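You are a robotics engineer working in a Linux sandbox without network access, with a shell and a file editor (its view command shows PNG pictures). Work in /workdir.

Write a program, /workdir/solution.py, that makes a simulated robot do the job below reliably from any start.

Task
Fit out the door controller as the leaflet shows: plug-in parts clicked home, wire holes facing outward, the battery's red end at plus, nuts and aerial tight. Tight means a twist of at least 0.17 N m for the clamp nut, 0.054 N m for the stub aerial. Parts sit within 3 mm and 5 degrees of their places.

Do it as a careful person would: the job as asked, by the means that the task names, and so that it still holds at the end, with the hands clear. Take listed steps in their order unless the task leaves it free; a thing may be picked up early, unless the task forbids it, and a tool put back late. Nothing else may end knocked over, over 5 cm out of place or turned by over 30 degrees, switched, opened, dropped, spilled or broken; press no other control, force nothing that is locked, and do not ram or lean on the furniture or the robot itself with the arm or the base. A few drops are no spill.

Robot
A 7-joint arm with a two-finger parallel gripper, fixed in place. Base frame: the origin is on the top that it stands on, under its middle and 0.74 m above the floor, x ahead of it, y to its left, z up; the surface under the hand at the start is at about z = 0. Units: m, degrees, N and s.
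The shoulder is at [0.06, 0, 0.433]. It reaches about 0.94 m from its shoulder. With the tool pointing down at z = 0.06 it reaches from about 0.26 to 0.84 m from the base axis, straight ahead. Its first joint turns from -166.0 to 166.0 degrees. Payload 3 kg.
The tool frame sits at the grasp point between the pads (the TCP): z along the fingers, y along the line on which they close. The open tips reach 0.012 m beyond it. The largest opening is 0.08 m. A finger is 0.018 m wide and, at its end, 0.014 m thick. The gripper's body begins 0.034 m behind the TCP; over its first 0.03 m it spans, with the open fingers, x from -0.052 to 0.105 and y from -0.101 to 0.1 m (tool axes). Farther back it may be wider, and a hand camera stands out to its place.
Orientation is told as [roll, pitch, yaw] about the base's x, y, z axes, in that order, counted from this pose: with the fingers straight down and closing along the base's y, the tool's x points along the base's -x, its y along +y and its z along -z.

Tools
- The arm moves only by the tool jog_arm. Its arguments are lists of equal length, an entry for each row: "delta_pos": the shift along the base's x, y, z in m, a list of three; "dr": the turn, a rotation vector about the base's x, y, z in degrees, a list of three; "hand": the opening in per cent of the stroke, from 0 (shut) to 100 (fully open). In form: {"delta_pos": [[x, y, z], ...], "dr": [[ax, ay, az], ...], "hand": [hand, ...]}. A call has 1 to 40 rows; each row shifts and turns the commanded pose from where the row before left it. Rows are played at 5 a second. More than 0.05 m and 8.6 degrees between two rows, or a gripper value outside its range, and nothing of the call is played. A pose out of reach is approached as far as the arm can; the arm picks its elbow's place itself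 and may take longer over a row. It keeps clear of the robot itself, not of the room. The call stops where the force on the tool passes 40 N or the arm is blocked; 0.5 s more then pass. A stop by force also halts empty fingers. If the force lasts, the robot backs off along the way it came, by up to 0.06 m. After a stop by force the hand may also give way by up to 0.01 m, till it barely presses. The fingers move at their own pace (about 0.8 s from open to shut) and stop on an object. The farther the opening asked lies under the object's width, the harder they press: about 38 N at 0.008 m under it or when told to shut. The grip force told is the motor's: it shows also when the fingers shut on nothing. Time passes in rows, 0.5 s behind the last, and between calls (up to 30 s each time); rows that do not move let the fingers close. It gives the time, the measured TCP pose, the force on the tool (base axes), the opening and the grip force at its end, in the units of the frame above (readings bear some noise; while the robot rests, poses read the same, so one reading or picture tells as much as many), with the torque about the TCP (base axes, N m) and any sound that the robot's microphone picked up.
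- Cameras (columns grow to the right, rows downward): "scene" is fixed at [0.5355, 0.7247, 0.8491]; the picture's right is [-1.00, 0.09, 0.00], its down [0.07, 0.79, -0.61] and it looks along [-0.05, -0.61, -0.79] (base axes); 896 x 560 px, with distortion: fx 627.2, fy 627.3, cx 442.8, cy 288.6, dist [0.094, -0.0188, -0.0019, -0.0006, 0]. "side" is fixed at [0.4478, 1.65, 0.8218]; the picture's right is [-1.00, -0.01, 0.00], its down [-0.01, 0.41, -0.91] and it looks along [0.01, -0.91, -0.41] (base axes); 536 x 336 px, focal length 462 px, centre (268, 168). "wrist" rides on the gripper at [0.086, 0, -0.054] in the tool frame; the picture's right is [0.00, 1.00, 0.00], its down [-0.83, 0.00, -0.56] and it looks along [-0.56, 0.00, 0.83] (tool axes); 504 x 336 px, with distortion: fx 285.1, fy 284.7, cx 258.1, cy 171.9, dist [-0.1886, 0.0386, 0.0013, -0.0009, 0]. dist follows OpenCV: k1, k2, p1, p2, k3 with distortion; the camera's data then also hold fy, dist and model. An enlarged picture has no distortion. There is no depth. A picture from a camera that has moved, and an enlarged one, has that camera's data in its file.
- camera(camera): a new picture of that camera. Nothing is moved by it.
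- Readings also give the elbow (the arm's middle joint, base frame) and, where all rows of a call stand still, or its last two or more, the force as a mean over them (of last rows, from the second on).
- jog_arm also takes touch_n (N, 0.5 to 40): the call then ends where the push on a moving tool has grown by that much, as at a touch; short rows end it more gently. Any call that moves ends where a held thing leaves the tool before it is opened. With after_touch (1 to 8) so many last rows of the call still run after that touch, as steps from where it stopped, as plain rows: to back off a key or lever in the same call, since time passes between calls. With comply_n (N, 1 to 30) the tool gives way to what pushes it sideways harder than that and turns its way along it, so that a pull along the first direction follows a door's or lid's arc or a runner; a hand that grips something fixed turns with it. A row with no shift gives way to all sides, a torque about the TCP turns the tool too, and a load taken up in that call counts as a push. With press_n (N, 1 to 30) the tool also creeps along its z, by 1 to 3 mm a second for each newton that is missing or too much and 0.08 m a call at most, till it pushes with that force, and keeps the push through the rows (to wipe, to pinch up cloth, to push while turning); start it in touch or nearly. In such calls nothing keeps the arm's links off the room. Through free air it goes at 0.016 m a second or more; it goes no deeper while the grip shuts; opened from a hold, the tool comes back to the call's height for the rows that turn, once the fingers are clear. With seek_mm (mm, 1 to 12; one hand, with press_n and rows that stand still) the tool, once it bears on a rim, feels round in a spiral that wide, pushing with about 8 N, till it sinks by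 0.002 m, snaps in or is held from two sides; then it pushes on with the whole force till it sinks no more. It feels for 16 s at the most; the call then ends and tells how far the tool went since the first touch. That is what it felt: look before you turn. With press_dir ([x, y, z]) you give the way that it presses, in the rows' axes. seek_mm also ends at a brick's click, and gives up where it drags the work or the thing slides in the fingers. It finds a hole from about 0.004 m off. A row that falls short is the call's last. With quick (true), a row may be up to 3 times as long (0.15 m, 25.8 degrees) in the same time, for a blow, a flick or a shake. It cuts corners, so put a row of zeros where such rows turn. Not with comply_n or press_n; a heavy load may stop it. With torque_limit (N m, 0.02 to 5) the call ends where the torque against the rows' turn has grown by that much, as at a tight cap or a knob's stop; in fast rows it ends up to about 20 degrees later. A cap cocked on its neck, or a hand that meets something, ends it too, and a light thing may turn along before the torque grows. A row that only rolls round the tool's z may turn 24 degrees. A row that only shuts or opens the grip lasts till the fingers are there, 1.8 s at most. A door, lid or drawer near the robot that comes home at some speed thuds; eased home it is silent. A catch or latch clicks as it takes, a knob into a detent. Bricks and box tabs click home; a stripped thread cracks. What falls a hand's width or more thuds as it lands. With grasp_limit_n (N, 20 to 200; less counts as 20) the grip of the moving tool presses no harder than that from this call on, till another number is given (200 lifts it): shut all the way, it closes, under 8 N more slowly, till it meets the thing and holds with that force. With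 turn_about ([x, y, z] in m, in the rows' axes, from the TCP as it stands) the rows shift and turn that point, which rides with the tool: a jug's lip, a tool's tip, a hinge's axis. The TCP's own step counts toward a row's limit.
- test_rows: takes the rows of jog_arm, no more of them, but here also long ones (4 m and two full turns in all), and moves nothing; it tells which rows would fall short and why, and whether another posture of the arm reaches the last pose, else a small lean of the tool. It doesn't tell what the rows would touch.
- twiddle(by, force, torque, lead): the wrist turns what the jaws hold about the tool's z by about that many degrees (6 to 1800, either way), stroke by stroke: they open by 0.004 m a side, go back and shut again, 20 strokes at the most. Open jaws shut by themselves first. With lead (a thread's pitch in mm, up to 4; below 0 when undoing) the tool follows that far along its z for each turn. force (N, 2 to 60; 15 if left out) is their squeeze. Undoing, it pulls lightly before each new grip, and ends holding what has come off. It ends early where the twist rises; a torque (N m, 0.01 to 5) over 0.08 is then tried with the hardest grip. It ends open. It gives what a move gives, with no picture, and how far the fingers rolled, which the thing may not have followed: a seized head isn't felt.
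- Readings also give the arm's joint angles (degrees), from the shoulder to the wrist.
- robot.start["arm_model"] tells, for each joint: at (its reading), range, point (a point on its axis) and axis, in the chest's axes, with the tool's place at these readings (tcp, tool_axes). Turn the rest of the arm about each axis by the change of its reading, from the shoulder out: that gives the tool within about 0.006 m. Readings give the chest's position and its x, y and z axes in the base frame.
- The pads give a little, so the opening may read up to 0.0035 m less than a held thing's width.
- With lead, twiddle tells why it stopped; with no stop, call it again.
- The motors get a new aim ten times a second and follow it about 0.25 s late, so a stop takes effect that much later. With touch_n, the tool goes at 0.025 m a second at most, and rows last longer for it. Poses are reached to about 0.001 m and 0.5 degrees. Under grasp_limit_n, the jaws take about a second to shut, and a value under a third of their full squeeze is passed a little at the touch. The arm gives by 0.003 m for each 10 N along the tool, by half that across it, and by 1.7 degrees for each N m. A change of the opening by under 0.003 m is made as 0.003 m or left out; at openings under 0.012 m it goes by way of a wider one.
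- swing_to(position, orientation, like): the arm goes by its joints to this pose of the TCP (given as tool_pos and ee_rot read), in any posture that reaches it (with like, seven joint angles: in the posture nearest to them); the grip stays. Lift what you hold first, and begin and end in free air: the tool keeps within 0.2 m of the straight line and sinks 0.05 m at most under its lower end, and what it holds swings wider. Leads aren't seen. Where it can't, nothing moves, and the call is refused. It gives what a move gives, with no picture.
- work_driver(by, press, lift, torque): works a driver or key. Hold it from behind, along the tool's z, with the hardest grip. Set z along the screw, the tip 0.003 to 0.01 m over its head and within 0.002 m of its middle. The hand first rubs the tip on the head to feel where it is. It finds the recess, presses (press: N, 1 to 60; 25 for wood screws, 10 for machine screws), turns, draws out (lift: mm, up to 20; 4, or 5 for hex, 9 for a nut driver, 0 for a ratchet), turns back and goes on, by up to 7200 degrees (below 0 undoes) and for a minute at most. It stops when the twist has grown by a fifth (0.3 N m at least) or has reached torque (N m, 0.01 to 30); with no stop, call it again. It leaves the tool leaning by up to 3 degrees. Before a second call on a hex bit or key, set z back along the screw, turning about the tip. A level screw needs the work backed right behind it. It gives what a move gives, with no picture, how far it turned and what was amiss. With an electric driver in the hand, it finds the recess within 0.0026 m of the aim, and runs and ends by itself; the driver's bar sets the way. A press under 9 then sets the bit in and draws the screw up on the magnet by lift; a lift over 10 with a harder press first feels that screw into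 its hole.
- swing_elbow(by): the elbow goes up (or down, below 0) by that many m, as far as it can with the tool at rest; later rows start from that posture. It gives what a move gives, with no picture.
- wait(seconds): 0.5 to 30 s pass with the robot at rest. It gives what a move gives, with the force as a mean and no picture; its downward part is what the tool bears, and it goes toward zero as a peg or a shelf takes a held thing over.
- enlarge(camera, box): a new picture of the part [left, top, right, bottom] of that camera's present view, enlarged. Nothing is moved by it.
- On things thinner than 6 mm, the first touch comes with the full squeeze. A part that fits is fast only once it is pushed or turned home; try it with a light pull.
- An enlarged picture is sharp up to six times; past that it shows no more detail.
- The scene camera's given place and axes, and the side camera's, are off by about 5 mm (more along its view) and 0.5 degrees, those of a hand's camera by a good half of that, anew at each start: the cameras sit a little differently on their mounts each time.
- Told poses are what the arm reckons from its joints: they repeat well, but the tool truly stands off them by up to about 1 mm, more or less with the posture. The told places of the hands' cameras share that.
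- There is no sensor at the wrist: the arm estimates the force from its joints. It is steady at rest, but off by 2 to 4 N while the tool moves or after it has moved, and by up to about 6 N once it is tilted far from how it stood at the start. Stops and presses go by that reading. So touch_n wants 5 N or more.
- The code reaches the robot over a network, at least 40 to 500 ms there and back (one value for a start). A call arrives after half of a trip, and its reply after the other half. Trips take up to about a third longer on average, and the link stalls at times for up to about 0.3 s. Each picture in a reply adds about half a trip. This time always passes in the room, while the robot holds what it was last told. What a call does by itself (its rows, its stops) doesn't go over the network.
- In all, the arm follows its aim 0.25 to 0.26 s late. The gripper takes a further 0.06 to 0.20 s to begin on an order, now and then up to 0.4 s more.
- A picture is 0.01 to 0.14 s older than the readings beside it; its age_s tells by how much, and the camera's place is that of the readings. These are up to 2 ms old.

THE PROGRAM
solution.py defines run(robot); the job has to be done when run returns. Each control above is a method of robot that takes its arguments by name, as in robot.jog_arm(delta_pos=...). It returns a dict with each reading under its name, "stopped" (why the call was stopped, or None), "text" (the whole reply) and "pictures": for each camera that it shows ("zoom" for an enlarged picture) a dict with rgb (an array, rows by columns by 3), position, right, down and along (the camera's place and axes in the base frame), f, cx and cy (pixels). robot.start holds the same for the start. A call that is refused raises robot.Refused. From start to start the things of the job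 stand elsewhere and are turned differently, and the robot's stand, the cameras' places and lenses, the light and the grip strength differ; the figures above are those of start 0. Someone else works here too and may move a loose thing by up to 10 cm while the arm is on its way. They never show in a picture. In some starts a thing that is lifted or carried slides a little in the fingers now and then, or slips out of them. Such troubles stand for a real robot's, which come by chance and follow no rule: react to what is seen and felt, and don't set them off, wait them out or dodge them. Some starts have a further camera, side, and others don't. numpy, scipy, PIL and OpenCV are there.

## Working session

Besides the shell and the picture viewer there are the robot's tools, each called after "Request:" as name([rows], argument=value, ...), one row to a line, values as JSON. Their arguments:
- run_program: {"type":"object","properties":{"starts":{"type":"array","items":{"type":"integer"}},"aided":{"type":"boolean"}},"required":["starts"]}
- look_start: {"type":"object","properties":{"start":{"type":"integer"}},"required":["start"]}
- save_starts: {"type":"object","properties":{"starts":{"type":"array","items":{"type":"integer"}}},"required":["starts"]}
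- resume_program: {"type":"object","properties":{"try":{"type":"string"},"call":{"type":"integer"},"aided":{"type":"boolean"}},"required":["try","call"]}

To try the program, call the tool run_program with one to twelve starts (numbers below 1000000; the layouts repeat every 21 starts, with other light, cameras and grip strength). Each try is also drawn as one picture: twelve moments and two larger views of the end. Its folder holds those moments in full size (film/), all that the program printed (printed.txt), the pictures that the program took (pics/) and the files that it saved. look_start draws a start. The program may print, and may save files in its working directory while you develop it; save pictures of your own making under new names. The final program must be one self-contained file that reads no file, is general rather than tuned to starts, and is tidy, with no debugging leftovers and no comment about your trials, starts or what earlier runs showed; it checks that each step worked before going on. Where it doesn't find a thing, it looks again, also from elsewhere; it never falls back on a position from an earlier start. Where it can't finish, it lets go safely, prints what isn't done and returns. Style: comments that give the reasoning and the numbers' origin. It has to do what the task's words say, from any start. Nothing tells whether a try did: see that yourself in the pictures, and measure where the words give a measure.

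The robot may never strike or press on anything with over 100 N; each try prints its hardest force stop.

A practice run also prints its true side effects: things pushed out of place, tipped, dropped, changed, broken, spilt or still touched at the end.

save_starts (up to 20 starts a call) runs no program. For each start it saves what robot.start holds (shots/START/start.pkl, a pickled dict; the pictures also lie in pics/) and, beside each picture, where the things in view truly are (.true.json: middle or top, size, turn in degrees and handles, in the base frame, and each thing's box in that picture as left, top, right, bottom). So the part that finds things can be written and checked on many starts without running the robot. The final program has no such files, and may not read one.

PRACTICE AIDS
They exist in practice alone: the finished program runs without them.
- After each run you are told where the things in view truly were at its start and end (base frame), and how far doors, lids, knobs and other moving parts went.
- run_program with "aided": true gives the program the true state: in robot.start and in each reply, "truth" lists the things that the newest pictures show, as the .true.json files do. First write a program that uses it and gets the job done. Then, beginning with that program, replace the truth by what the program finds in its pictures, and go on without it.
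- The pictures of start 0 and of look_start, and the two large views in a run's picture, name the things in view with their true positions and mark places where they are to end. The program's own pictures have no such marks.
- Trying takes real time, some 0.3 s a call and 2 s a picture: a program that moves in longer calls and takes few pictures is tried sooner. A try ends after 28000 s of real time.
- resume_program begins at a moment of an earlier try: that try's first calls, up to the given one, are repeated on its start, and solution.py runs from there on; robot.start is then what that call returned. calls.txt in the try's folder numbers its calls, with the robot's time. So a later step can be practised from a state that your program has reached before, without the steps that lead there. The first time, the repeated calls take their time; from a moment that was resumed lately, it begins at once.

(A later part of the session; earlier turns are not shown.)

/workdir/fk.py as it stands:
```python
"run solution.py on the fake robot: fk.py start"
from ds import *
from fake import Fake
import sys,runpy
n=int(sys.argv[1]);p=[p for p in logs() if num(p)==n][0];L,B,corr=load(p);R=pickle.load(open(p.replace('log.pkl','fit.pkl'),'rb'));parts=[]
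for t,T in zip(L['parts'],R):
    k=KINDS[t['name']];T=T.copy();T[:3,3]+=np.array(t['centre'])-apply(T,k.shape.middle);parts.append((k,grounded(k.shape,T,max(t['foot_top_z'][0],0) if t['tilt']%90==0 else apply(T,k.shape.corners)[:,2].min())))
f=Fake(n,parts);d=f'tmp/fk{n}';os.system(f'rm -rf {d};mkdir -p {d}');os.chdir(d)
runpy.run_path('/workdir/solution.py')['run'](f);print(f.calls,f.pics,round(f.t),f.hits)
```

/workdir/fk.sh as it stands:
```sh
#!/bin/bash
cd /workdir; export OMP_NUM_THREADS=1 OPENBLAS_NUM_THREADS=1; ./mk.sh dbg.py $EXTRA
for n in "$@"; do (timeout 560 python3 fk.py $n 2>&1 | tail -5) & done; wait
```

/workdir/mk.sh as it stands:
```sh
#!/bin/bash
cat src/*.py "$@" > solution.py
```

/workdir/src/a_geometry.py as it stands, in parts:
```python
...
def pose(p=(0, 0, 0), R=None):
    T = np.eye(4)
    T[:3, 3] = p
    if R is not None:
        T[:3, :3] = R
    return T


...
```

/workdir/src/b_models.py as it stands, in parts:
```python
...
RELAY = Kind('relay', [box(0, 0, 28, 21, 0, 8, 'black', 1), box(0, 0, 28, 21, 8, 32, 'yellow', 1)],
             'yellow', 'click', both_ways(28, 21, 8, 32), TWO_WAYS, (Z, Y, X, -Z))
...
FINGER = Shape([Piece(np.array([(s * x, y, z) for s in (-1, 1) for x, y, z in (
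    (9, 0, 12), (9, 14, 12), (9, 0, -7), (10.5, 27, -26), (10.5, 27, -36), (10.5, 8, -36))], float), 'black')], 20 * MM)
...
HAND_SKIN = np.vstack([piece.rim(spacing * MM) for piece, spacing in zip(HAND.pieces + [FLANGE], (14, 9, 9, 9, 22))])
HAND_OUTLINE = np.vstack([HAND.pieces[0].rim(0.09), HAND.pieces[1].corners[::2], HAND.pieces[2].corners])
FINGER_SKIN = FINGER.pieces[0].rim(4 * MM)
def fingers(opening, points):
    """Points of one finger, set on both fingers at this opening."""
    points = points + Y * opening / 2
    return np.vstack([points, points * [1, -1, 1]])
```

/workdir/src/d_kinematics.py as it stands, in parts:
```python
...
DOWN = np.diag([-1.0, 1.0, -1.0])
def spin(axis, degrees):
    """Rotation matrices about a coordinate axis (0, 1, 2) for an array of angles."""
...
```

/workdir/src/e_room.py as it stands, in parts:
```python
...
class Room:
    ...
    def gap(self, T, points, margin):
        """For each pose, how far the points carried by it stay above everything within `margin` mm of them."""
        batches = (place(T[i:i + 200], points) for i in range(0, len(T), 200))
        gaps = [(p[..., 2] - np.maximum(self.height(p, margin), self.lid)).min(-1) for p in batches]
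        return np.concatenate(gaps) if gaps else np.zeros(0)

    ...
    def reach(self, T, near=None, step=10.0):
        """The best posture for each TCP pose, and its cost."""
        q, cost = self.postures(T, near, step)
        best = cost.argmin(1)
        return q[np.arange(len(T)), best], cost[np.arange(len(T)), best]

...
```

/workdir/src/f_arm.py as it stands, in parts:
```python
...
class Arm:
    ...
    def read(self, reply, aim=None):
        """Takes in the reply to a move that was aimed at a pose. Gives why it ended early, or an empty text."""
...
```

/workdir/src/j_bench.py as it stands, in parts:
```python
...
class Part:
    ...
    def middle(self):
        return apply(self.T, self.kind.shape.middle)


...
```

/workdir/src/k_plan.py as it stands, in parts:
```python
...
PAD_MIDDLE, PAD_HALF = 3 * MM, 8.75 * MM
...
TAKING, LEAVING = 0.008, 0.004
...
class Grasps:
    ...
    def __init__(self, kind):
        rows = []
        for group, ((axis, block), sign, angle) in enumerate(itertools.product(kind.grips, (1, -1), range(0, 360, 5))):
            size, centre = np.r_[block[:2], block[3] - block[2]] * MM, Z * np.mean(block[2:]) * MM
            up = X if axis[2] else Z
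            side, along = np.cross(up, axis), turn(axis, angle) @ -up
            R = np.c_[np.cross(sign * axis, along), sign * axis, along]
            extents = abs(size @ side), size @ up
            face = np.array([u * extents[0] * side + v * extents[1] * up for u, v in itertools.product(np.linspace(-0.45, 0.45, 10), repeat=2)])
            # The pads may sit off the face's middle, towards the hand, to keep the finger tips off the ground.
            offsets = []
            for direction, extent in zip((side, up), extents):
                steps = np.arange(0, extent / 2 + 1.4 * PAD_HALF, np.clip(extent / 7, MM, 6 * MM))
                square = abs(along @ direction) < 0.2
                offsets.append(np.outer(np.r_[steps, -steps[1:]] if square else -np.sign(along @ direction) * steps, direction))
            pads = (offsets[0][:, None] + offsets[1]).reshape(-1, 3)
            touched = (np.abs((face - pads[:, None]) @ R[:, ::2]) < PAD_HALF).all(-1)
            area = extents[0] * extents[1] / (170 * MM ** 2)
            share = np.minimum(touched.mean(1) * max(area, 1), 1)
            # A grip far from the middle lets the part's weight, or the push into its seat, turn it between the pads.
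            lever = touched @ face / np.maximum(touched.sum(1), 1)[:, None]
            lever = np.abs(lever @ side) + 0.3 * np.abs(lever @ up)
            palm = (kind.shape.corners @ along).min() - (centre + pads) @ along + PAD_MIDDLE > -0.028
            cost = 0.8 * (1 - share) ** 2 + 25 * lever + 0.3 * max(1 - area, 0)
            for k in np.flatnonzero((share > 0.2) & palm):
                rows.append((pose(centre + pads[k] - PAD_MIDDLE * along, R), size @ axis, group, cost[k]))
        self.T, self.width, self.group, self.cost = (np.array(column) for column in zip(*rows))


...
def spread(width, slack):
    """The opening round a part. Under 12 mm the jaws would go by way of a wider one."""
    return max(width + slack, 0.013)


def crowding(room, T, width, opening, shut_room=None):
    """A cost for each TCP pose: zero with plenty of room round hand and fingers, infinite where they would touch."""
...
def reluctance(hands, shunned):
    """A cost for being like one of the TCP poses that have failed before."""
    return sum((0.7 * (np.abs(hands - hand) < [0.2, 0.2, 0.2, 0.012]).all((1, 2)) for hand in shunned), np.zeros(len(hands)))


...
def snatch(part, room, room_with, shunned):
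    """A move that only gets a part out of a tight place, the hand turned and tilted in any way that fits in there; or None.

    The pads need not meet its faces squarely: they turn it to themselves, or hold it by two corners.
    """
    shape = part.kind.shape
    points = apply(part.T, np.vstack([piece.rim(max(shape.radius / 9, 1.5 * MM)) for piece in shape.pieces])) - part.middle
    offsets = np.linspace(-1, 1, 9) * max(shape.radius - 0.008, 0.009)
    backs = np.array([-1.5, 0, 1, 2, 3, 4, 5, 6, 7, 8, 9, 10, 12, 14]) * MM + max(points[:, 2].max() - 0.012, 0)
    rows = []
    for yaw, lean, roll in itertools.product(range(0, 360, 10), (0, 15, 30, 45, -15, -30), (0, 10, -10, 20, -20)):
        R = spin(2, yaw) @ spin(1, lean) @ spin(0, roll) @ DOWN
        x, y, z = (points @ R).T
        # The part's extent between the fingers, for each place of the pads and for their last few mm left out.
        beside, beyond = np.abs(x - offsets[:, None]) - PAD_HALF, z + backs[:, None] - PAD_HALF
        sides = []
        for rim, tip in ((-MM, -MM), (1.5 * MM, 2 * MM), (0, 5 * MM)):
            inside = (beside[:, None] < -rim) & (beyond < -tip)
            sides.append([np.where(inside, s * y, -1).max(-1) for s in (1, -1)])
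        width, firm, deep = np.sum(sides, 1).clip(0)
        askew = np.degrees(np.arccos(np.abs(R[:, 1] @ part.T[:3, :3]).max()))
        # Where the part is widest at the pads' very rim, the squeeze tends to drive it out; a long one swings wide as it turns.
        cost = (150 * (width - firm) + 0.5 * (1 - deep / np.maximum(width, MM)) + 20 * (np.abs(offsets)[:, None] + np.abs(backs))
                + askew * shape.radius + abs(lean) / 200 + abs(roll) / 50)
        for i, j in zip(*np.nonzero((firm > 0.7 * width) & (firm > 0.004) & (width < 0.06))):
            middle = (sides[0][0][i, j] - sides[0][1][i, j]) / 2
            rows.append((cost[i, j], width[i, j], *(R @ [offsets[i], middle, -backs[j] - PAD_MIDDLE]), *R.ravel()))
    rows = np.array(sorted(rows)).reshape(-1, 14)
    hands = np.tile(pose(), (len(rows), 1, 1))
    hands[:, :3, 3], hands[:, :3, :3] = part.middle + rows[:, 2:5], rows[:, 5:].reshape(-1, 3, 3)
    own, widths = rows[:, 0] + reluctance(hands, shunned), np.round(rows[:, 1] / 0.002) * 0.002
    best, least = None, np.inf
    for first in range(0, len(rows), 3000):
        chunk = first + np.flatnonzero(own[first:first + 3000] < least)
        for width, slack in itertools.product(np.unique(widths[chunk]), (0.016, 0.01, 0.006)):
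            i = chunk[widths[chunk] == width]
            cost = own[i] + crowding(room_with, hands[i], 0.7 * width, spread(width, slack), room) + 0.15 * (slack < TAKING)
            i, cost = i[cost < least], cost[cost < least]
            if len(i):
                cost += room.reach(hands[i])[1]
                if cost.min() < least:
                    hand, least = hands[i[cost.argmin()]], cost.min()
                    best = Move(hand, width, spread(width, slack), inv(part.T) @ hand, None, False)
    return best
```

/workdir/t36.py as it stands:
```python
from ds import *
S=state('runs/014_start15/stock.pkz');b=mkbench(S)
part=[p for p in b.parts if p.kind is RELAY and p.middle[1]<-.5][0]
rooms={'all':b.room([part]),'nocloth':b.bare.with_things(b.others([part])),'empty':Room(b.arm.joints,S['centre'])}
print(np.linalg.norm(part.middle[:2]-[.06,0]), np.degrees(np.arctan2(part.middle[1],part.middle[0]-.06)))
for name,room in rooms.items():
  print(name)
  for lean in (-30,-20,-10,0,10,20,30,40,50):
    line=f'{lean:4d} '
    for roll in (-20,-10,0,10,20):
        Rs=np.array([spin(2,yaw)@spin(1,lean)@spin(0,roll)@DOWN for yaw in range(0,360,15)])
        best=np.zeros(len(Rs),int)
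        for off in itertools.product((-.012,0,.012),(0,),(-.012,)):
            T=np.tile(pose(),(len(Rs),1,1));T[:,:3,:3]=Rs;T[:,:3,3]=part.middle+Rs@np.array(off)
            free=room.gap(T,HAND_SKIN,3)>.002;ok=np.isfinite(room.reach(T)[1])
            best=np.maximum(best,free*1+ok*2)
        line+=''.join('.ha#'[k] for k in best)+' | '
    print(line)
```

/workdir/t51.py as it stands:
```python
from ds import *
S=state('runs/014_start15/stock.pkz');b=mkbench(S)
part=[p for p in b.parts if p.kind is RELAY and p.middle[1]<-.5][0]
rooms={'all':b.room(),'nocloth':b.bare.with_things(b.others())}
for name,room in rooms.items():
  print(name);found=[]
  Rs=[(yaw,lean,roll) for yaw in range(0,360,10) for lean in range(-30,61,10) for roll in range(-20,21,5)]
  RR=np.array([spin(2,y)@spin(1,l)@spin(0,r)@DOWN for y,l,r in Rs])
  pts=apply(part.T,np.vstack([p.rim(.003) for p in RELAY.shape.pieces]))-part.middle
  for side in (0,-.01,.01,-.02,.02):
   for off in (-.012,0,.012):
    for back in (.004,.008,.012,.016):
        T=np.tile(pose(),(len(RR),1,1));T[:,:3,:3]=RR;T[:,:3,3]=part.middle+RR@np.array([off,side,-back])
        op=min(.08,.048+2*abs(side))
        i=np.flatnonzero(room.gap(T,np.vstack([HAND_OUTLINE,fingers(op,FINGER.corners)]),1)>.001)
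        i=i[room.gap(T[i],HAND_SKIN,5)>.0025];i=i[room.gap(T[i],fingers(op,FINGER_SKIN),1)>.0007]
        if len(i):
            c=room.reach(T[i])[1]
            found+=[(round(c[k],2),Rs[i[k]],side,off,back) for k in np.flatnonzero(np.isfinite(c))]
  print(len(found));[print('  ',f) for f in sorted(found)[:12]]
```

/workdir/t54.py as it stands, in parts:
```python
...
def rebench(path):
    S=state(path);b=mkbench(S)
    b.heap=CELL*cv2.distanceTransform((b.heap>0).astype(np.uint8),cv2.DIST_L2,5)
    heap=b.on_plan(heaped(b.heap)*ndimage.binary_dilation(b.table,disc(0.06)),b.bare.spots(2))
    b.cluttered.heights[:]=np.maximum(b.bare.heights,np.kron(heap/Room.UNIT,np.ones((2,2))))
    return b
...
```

```bash
cd /workdir; sed -e "s/^from ds import \*/from t54 import */; s/S=state('runs\/014_start15\/stock.pkz');b=mkbench(S)/b=rebench('runs\/014_start15\/stock.pkz')/" t51.py > t55.py; OMP_NUM_THREADS=1 python3 t55.py; sed -e "s/^from ds import \*/from t54 import */; s/b=mkbench(S)/b=rebench('runs\/014_start15\/stock.pkz')/" t36.py > t56.py; OMP_NUM_THREADS=1 python3 t56.py; cat tmp/fk_out.txt
```

```text
all
0
nocloth
0
0.803536221994935 -45.24569901943197
all
 -30 aaaa.......h.......aaaaa | aaa........h......aaaaaa | a................aaaaaaa | ..........h....haaaaaaaa | ...............aaaaaaaa. | 
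 -20 aaaaa......h...h....aaaa | aaaa.......h..hh...aaaaa | aa.........h..hh.aaaaaaa | ..........h....aaaaaaaaa | ..........h...#aaaaaaaa. | 
 -10 aaaaaa.....hhhhh.....aaa | aaaa.......hh.hh....aaaa | a..........hhhh...aaaaaa | ...........hhhhaaaaaaaa. | ..........hh.aaaaaaaaa.. | 
   0 aaaaaaaa.....hh........a | aaaaaaa.......h......... | ........................ | .............aaaaaa..... | ...........aaaaaaaaa.... | 
  10 aaaaaaaaaa.............h | ...aaaaaaaa............. | ......aaaaaa............ | ........aaaaaaaa........ | .........aaaaaaaaa...... | 
  20 ..aaaaaaaa............hh | ...aaaaaaaaa............ | .....aaaaaaaaa.......... | .......aaaaaaaaa........ | ...h....aaaaaaaaa....... | 
  30 ..aaaaaaaaa...........hh | ....aaaaaaaa..........h. | ...h.aaaaaaaa........... | ..hhh.aaaaaaaaa......... | .hhh...aaaaaaaaa........ | 
  40 h..aaaaaaaa...........hh | h..haaaaaaaa..........hh | hhhh.aaaaaaaa.........hh | hhhhh.aaaaaaaa.........h | hhhh...aaaaaaaa......... | 
  50 hhhaaaaaaaa...........h. | hhhhaaaaaaaa..........h. | hhhh.aaaaaaaa.........hh | hh....aaaaaaaa.........h | hh.....aaaaaaa.......... | 
nocloth
 -30 aaaa.......hhhhhh..aaaaa | aaa........hhhhhh.aaaaaa | a.........hhhhhh.aaaaaaa | ..........hhhhhhaaaaaaaa | ..........hhhhhaaaaaaaa. | 
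 -20 aaaaa......hhhhhh...aaaa | aaaa.......hhhhh...aaaaa | aa.........hhhhh.aaaaaaa | ..........hhhhhaaaaaaaaa | ..........hhhh#aaaaaaaa. | 
 -10 aaaaaa.....hhhhh.....aaa | aaaa.......hhhhh....aaaa | a..........hhhh...aaaaaa | ...........hhhhaaaaaaaa. | ..........hhhaaaaaaaaa.. | 
   0 aaaaaaaa.....hh........a | aaaaaaa.......h......... | ........................ | .............aaaaaa..... | ...........aaaaaaaaa.... | 
  10 aaaaaaaaaa............hh | ...aaaaaaaa............. | ......aaaaaa............ | ........aaaaaaaa........ | .........aaaaaaaaa...... | 
  20 ..aaaaaaaa............hh | ...aaaaaaaaa............ | .....aaaaaaaaa.......... | ....h..aaaaaaaaa........ | ...hh...aaaaaaaaa....... | 
  30 ..aaaaaaaaa..........hhh | ....aaaaaaaa..........h. | ...h.aaaaaaaa........... | ..hhh.aaaaaaaaa......... | .hhhhh.aaaaaaaaa........ | 
  40 h..aaaaaaaa..........hhh | hhhhaaaaaaaa..........hh | hhhhhaaaaaaaa.........hh | hhhhh.aaaaaaaa.........h | hhhhhh.aaaaaaaa......... | 
  50 hhhaaaaaaaa..........hhh | hhhhaaaaaaaa.........hhh | hhhhhaaaaaaaa.........hh | hhhhh.aaaaaaaa.........h | hhhhhh.aaaaaaa.......... | 
empty
 -30 #####hhhhhhhhhhhhhh##### | ###hhhhhhhhhhhhhhh###### | ##hhhhhhhhhhhhhhh####### | #hhhhhhhhhhhhhhh######## | hhhhhhhhhhhhhhh########a | 
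 -20 #####hhhhhhhhhhhhhhh#### | ####hhhhhhhhhhhhhhh##### | ##hhhhhhhhhhhhhhh####### | hhhhhhhhhhhhhhh######### | hhhhhhhhhhhhhh#########h | 
 -10 #######hhhhhhhhhhhhhh### | ####hhhhhhhhhhhhhhhh#### | #hhhhhhhhhhhhhhhhh###### | hhhhhhhhhhhhhhh########h | hhhhhhhhhhhhh#########hh | 
   0 ########hhhhhhhhhhhhhhh# | #######hhhhhhhhhhhhhhhhh | hhhhhhhhhhhhhhhhhhhhhhhh | hhhhhhhhhhhhh######hhhhh | hhhhhhhhhhh#########hhhh | 
  10 ##########hhhhhhhhhhhhhh | hhh########hhhhhhhhhhhhh | hhhhhh######hhhhhhhhhhhh | hhhhhhhh########hhhhhhhh | hhhhhhhhh##########hhhhh | 
  20 hh#########hhhhhhhhhhhhh | hhh#########hhhhhhhhhhhh | hhhhh#########hhhhhhhhhh | hhhhhhh#########hhhhhhhh | hhhhhhhh#########hhhhhhh | 
  30 hh##########hhhhhhhhhhhh | hhhh#########hhhhhhhhhhh | hhhhh#########hhhhhhhhhh | hhhhhh#########hhhhhhhhh | hhhhhhh##########hhhhhhh | 
  40 hhh#########hhhhhhhhhhhh | hhhh#########hhhhhhhhhhh | hhhhh#########hhhhhhhhhh | hhhhhh#########hhhhhhhhh | hhhhhhh#########hhhhhhhh | 
  50 hhh#########hhhhhhhhhhhh | hhhh#########hhhhhhhhhhh | hhhhh#########hhhhhhhhhh | hhhhhh#########hhhhhhhhh | hhhhhhh#########hhhhhhhh | 
```

View /workdir/v/m1.png

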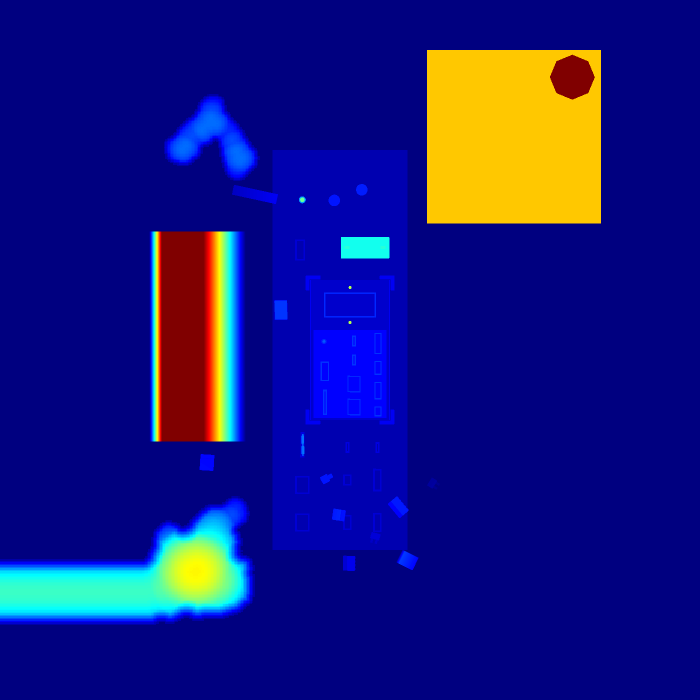

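```bash
cd /workdir; cat > t57.py <<'E'
from t54 import *
b=rebench('runs/014_start15/stock.pkz')
part=[p for p in b.parts if p.kind is RELAY and p.middle[1]<-.5][0];print(part.T,part.middle,b.leaflet)
room=b.room();found=[]
Rs=[(yaw,lean,roll) for yaw in range(150,260,5) for lean in range(-40,11,5) for roll in range(0,36,5)]
RR=np.array([spin(2,y)@spin(1,l)@spin(0,r)@DOWN for y,l,r in Rs])
for side in (0,-.006,.006,-.012,.012):
   for off in (-.012,-.006,0,.006,.012):
    for back in (.004,.008,.012,.016):
        T=np.tile(pose(),(len(RR),1,1));T[:,:3,:3]=RR;T[:,:3,3]=part.middle+RR@np.array([off,side,-back])
        op=min(.08,.048+2*abs(side))
        i=np.flatnonzero(room.gap(T,np.vstack([HAND_OUTLINE,fingers(op,FINGER.corners)]),1)>.001)
        i=i[room.gap(T[i],HAND_SKIN,1)>.001];i=i[room.gap(T[i],fingers(op,FINGER_SKIN),1)>.0007]
        if len(i):
            c=room.reach(T[i])[1];i=i[np.isfinite(c)];c=c[np.isfinite(c)]
            m=sum((room.gap(T[i],HAND_SKIN,k)>.0025)*1 for k in range(1,9))
            found+=[(-int(m[k]),round(c[k],2),Rs[i[k]],side,off,back) for k in range(len(i))]
print(len(found));[print('  ',f) for f in sorted(found)[:25]]
E
OMP_NUM_THREADS=1 python3 t57.py; cat tmp/fk_out.txt
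```

```text
[[ 0.065 -0.011  0.998  0.61 ]
 [ 0.998  0.007 -0.065 -0.57 ]
 [-0.006  1.     0.011  0.009]
 [ 0.     0.     0.     1.   ]] [ 0.626 -0.571  0.009] [[-1.     0.001  0.     0.374]
 [-0.001 -1.     0.004 -0.493]
 [ 0.     0.004  1.    -0.   ]
 [ 0.     0.     0.     1.   ]]
3
   (-2, np.float64(1.34), (220, -10, 10), 0, 0.012, 0.016)
   (-1, np.float64(1.59), (220, -30, 15), 0, -0.006, 0.016)
   (0, np.float64(0.76), (225, -15, 10), 0, 0.012, 0.016)
```

```bash
cd /workdir; sed -i 's/for off in (-.012,-.006,0,.006,.012)/for off in (.012,.015,.018,.021)/; s/for back in (.004,.008,.012,.016)/for back in (0,.004,.008,.012)/' t57.py; OMP_NUM_THREADS=1 python3 t57.py; cat tmp/fk_out.txt; ls -la tmp/fk1 tmp/fk12 | head; tail -3 tmp/fk1/out.txt tmp/fk12/out.txt
```

```text
[[ 0.065 -0.011  0.998  0.61 ]
 [ 0.998  0.007 -0.065 -0.57 ]
 [-0.006  1.     0.011  0.009]
 [ 0.     0.     0.     1.   ]] [ 0.626 -0.571  0.009] [[-1.     0.001  0.     0.374]
 [-0.001 -1.     0.004 -0.493]
 [ 0.     0.004  1.    -0.   ]
 [ 0.     0.     0.     1.   ]]
0
tmp/fk1:
total 39724
drwxr-xr-x 2 agent agent   12288 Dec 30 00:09 .
drwxr-xr-x 7 agent agent    4096 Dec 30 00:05 ..
-rw-r--r-- 1 agent agent 6683570 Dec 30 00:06 cal.pkl
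-rw-r--r-- 1 agent agent   38601 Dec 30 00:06 d001_study_blue_plug.jpg
-rw-r--r-- 1 agent agent  396707 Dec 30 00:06 d001_study_blue_plug.pkl
-rw-r--r-- 1 agent agent   29605 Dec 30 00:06 d002_study_green_plug.jpg
-rw-r--r-- 1 agent agent  356590 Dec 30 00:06 d002_study_green_plug.pkl
-rw-r--r-- 1 agent agent   31017 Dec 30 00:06 d003_study_purple_fuse.jpgtail: option used in invalid context -- 3
```

```bash
cd /workdir; cat > t57.py <<'E'
from t54 import *
b=rebench('runs/014_start15/stock.pkz')
part=[p for p in b.parts if p.kind is RELAY and p.middle[1]<-.5][0]
room=b.room();found=[]
Rs=[(yaw,lean,roll) for yaw in range(160,250,5) for lean in range(-30,11,5) for roll in np.arange(5,23,2.5)]
RR=np.array([spin(2,y)@spin(1,l)@spin(0,r)@DOWN for y,l,r in Rs])
for op in (.036,.04,.046):
  for side in (0,-.003,.003,-.006,.006):
   for off in (0,.006,.012,.015,.018):
    for back in (.006,.009,.012,.015):
        T=np.tile(pose(),(len(RR),1,1));T[:,:3,:3]=RR;T[:,:3,3]=part.middle+RR@np.array([off,side,-back])
        i=np.flatnonzero(room.gap(T,np.vstack([HAND_OUTLINE,fingers(op,FINGER.corners)]),1)>.001)
        i=i[room.gap(T[i],HAND_SKIN,1)>.001];i=i[room.gap(T[i],fingers(op,FINGER_SKIN),1)>.0007]
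        if len(i):
            c=room.reach(T[i])[1];i=i[np.isfinite(c)];c=c[np.isfinite(c)]
            m=sum((room.gap(T[i],HAND_SKIN,k)>.0025)*1 for k in range(1,9))
            found+=[(-int(m[k]),float(round(c[k],2)),tuple(map(float,Rs[i[k]])),op,side,off,back) for k in range(len(i))]
print(len(found));[print('  ',f) for f in sorted(found)[:25]]
E
OMP_NUM_THREADS=1 python3 t57.py; cat tmp/fk_out.txt; for d in 1 12; do tail -n 3 tmp/fk$d/out.txt; done
```

```text
127
   (-8, 1.39, (180.0, 0.0, 22.5), 0.036, 0.003, 0.018, 0.015)
   (-8, 1.66, (180.0, 0.0, 22.5), 0.04, 0.006, 0.018, 0.015)
   (-6, 1.36, (220.0, -10.0, 12.5), 0.036, 0.006, 0.018, 0.015)
   (-6, 1.36, (220.0, -10.0, 12.5), 0.04, 0.006, 0.018, 0.015)
   (-6, 1.36, (220.0, -10.0, 12.5), 0.046, 0.006, 0.018, 0.015)
   (-5, 0.8, (220.0, -10.0, 10.0), 0.04, -0.003, 0.018, 0.015)
   (-5, 1.15, (185.0, 0.0, 22.5), 0.036, 0.003, 0.018, 0.015)
   (-5, 1.17, (180.0, 0.0, 22.5), 0.036, 0.003, 0.015, 0.015)
   (-5, 1.44, (180.0, 0.0, 20.0), 0.036, 0, 0.015, 0.015)
   (-5, 1.81, (180.0, 0.0, 20.0), 0.036, 0.003, 0.015, 0.015)
   (-5, 1.81, (180.0, 0.0, 20.0), 0.04, 0.003, 0.015, 0.015)
   (-5, 2.06, (185.0, 0.0, 20.0), 0.036, 0.003, 0.018, 0.015)
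   (-5, 2.06, (185.0, 0.0, 20.0), 0.04, 0.003, 0.018, 0.015)
   (-5, 3.52, (200.0, -5.0, 17.5), 0.04, 0.006, 0.018, 0.015)
   (-4, 0.38, (170.0, 5.0, 22.5), 0.04, 0.003, 0.018, 0.015)
   (-4, 0.57, (170.0, 5.0, 20.0), 0.036, 0, 0.018, 0.015)
   (-4, 0.57, (170.0, 5.0, 20.0), 0.04, 0, 0.018, 0.015)
   (-4, 0.58, (220.0, -10.0, 12.5), 0.036, 0.003, 0.018, 0.015)
   (-4, 0.58, (220.0, -10.0, 12.5), 0.04, 0.003, 0.018, 0.015)
   (-4, 0.73, (225.0, -10.0, 7.5), 0.046, -0.006, 0.018, 0.015)
   (-4, 1.23, (170.0, 5.0, 17.5), 0.04, -0.003, 0.018, 0.015)
   (-4, 1.23, (170.0, 5.0, 17.5), 0.046, -0.003, 0.018, 0.015)
   (-3, 0.47, (170.0, 5.0, 22.5), 0.046, 0.006, 0.018, 0.015)
   (-3, 0.78, (170.0, 5.0, 20.0), 0.04, 0.003, 0.018, 0.015)
   (-3, 0.78, (170.0, 5.0, 20.0), 0.046, 0.003, 0.018, 0.015)
503 610     jog {'touch_n': 7} [  0.    0.  -40.5] z 24.5 F [0, 0, 0] o 36.0  
504 610    look_again d113 [-0.2 -0.1  0.2 -0.   0.2  0. ]
504 610      shares 0.77
520 629    look_again d112 [-0.  -0.  -0.   0.   0.1 -0.1]
520 629      shares 0.77
522 632     jog {'touch_n': 7} [  0.    0.  -42.2] z 24.6 F [0, 0, 0] o 36.0  
```

```bash
cd /workdir; python3 - <<'E'
def sub(f,a,b):
    s=open(f).read();assert s.count(a)==1,(f,a);open(f,'w').write(s.replace(a,b))
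sub('src/k_plan.py',"offsets = np.linspace(-1, 1, 9) * max(shape.radius - 0.008, 0.009)","offsets = np.linspace(-1, 1, 13) * max(shape.radius - 0.005, 0.009)")
sub('src/k_plan.py',"(0, 15, 30, 45, -15, -30), (0, 10, -10, 20, -20)):","(0, 7, 15, 30, 45, -10, -20, -30), (0, 10, -10, 17, -17, 23, -23)):")
E
cat >> t54.py <<'E'
            print(Rotation.from_matrix(m.hand[:3,:3]@DOWN).as_euler('xyz',degrees=True),m.hand[:3,3],room.reach(m.hand[None]),[round(rw.gap(m.hand[None],HAND_SKIN,k)[0],4) for k in range(1,12)])
E
OMP_NUM_THREADS=1 python3 t54.py
```

```text
902
None 6.394398927688599
(np.float64(0.024), np.float64(0.034), array([13.236, 13.615, 31.776]), -20, np.float64(0.28792992157234715), False) 35.34620380401611
0.1148893151968729 [array([-19.959,  72.207, -35.732,  62.024,  25.798,  41.554, 101.   ]), array([ -7.792,  88.544, -67.561,  58.858,  66.435,  54.292,  89.   ]), array([-34.987,  65.922, -10.874,  62.851,  -8.331,  39.412, 116.   ])]
[  17.  -10. -150.] [ 0.642 -0.558  0.023] (array([[-25.136,  92.253, -39.157,  40.72 ,  31.662,  42.611, 105.   ]]), array([0.897])) [np.float64(0.0228), np.float64(0.0228), np.float64(0.0228), np.float64(0.0228), np.float64(0.0228), np.float64(-0.0442), np.float64(-0.0513), np.float64(-0.0531), np.float64(-0.0602), np.float64(-0.062), np.float64(-0.0638)]
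```

```bash
cd /workdir; python3 - <<'E'
def sub(f,a,b):
    s=open(f).read();assert s.count(a)==1,(f,a);open(f,'w').write(s.replace(a,b))
sub('src/k_plan.py',"""    rows = []
    for yaw, lean, roll in itertools.product(range(0, 360, 10), (0, 7, 15, 30, 45, -10, -20, -30), (0, 10, -10, 17, -17, 23, -23)):
        R = spin(2, yaw) @ spin(1, lean) @ spin(0, roll) @ DOWN
""","""    attitudes = list(itertools.product(range(0, 360, 10), (0, 7, 15, 30, 45, -10, -20, -30), (0, 10, -10, 17, -17, 23, -23)))
    turns, rows = np.array([spin(2, yaw) @ spin(1, lean) @ spin(0, roll) @ DOWN for yaw, lean, roll in attitudes]), []
    for k, ((_, lean, roll), R) in enumerate(zip(attitudes, turns)):
""")
sub('src/k_plan.py',"""        for i, j in zip(*np.nonzero((firm > 0.7 * width) & (firm > 0.004) & (width < 0.06))):
            middle = (sides[0][0][i, j] - sides[0][1][i, j]) / 2
            rows.append((cost[i, j], width[i, j], *(R @ [offsets[i], middle, -backs[j] - PAD_MIDDLE]), *R.ravel()))
    rows = np.array(sorted(rows)).reshape(-1, 14)
    hands = np.tile(pose(), (len(rows), 1, 1))
    hands[:, :3, 3], hands[:, :3, :3] = part.middle + rows[:, 2:5], rows[:, 5:].reshape(-1, 3, 3)
    own, widths = rows[:, 0] + reluctance(hands, shunned), np.round(rows[:, 1] / 0.002) * 0.002
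    best, least = None, np.inf
    for first in range(0, len(rows), 3000):
        chunk = first + np.flatnonzero(own[first:first + 3000] < least)
        for width, slack in itertools.product(np.unique(widths[chunk]), (0.016, 0.01, 0.006)):
            i = chunk[widths[chunk] == width]
            cost = own[i] + crowding(room_with, hands[i], 0.7 * width, spread(width, slack), room) + 0.15 * (slack < TAKING)
""","""        i, j = np.nonzero((firm > 0.7 * width) & (firm > 0.004) & (width < 0.06))
        tcp = np.c_[offsets[i], (sides[0][0] - sides[0][1])[i, j] / 2, -backs[j] - PAD_MIDDLE]
        rows.append(np.c_[cost[i, j], width[i, j], part.middle + tcp @ R.T, np.full(len(i), k)])
    rows = np.vstack(rows)
    rows, best, least = rows[rows[:, 0].argsort()], None, np.inf
    for chunk in np.array_split(rows, len(rows) // 6000 + 1):
        hands = np.tile(pose(), (len(chunk), 1, 1))
        hands[:, :3, 3], hands[:, :3, :3] = chunk[:, 2:5], turns[chunk[:, 5].astype(int)]
        own, widths = chunk[:, 0] + reluctance(hands, shunned), np.round(chunk[:, 1] / 0.002) * 0.002
        for width, slack in itertools.product(np.unique(widths[own < least]), (0.016, 0.01, 0.006)):
            i = np.flatnonzero((widths == width) & (own < least))
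            cost = own[i] + crowding(room_with, hands[i], 0.7 * width, spread(width, slack), room) + 0.15 * (slack < TAKING)
""")
E
OMP_NUM_THREADS=1 python3 t54.py; sed -i 's/timeout 560/timeout 1500/' fk.sh; ./snap.sh fix4; ./fk.sh 1 12
```

```text
902
None 5.035285949707031
(np.float64(0.024), np.float64(0.034), array([13.236, 13.615, 31.776]), -20, np.float64(0.28792992157234715), False) 23.494319200515747
0.1148893151968729 [array([-19.959,  72.207, -35.732,  62.024,  25.798,  41.554, 101.   ]), array([ -7.792,  88.544, -67.561,  58.858,  66.435,  54.292,  89.   ]), array([-34.987,  65.922, -10.874,  62.851,  -8.331,  39.412, 116.   ])]
[  17.  -10. -150.] [ 0.642 -0.558  0.023] (array([[-25.136,  92.253, -39.157,  40.72 ,  31.662,  42.611, 105.   ]]), array([0.897])) [np.float64(0.0228), np.float64(0.0228), np.float64(0.0228), np.float64(0.0228), np.float64(0.0228), np.float64(-0.0442), np.float64(-0.0513), np.float64(-0.0531), np.float64(-0.0602), np.float64(-0.062), np.float64(-0.0638)]
bak/30_001214_fix4
All parts are fitted.
788 260 1170 []
rm: cannot remove 'tmp/fk1': Directory not empty
All parts are fitted.
839 272 1227 []
```

```bash
cd /workdir; pgrep -af fk.py; ./mk.sh dbg.py; python3 -c "import ast;ast.parse(open('solution.py').read())"; free -m; df -h /workdir | tail -1
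```

```text
               total        used        free      shared  buff/cache   available
Mem:            3984         447        3018          13         814        3537
Swap:              0           0           0
/dev/vda        252G   11G   71G  14% /
```

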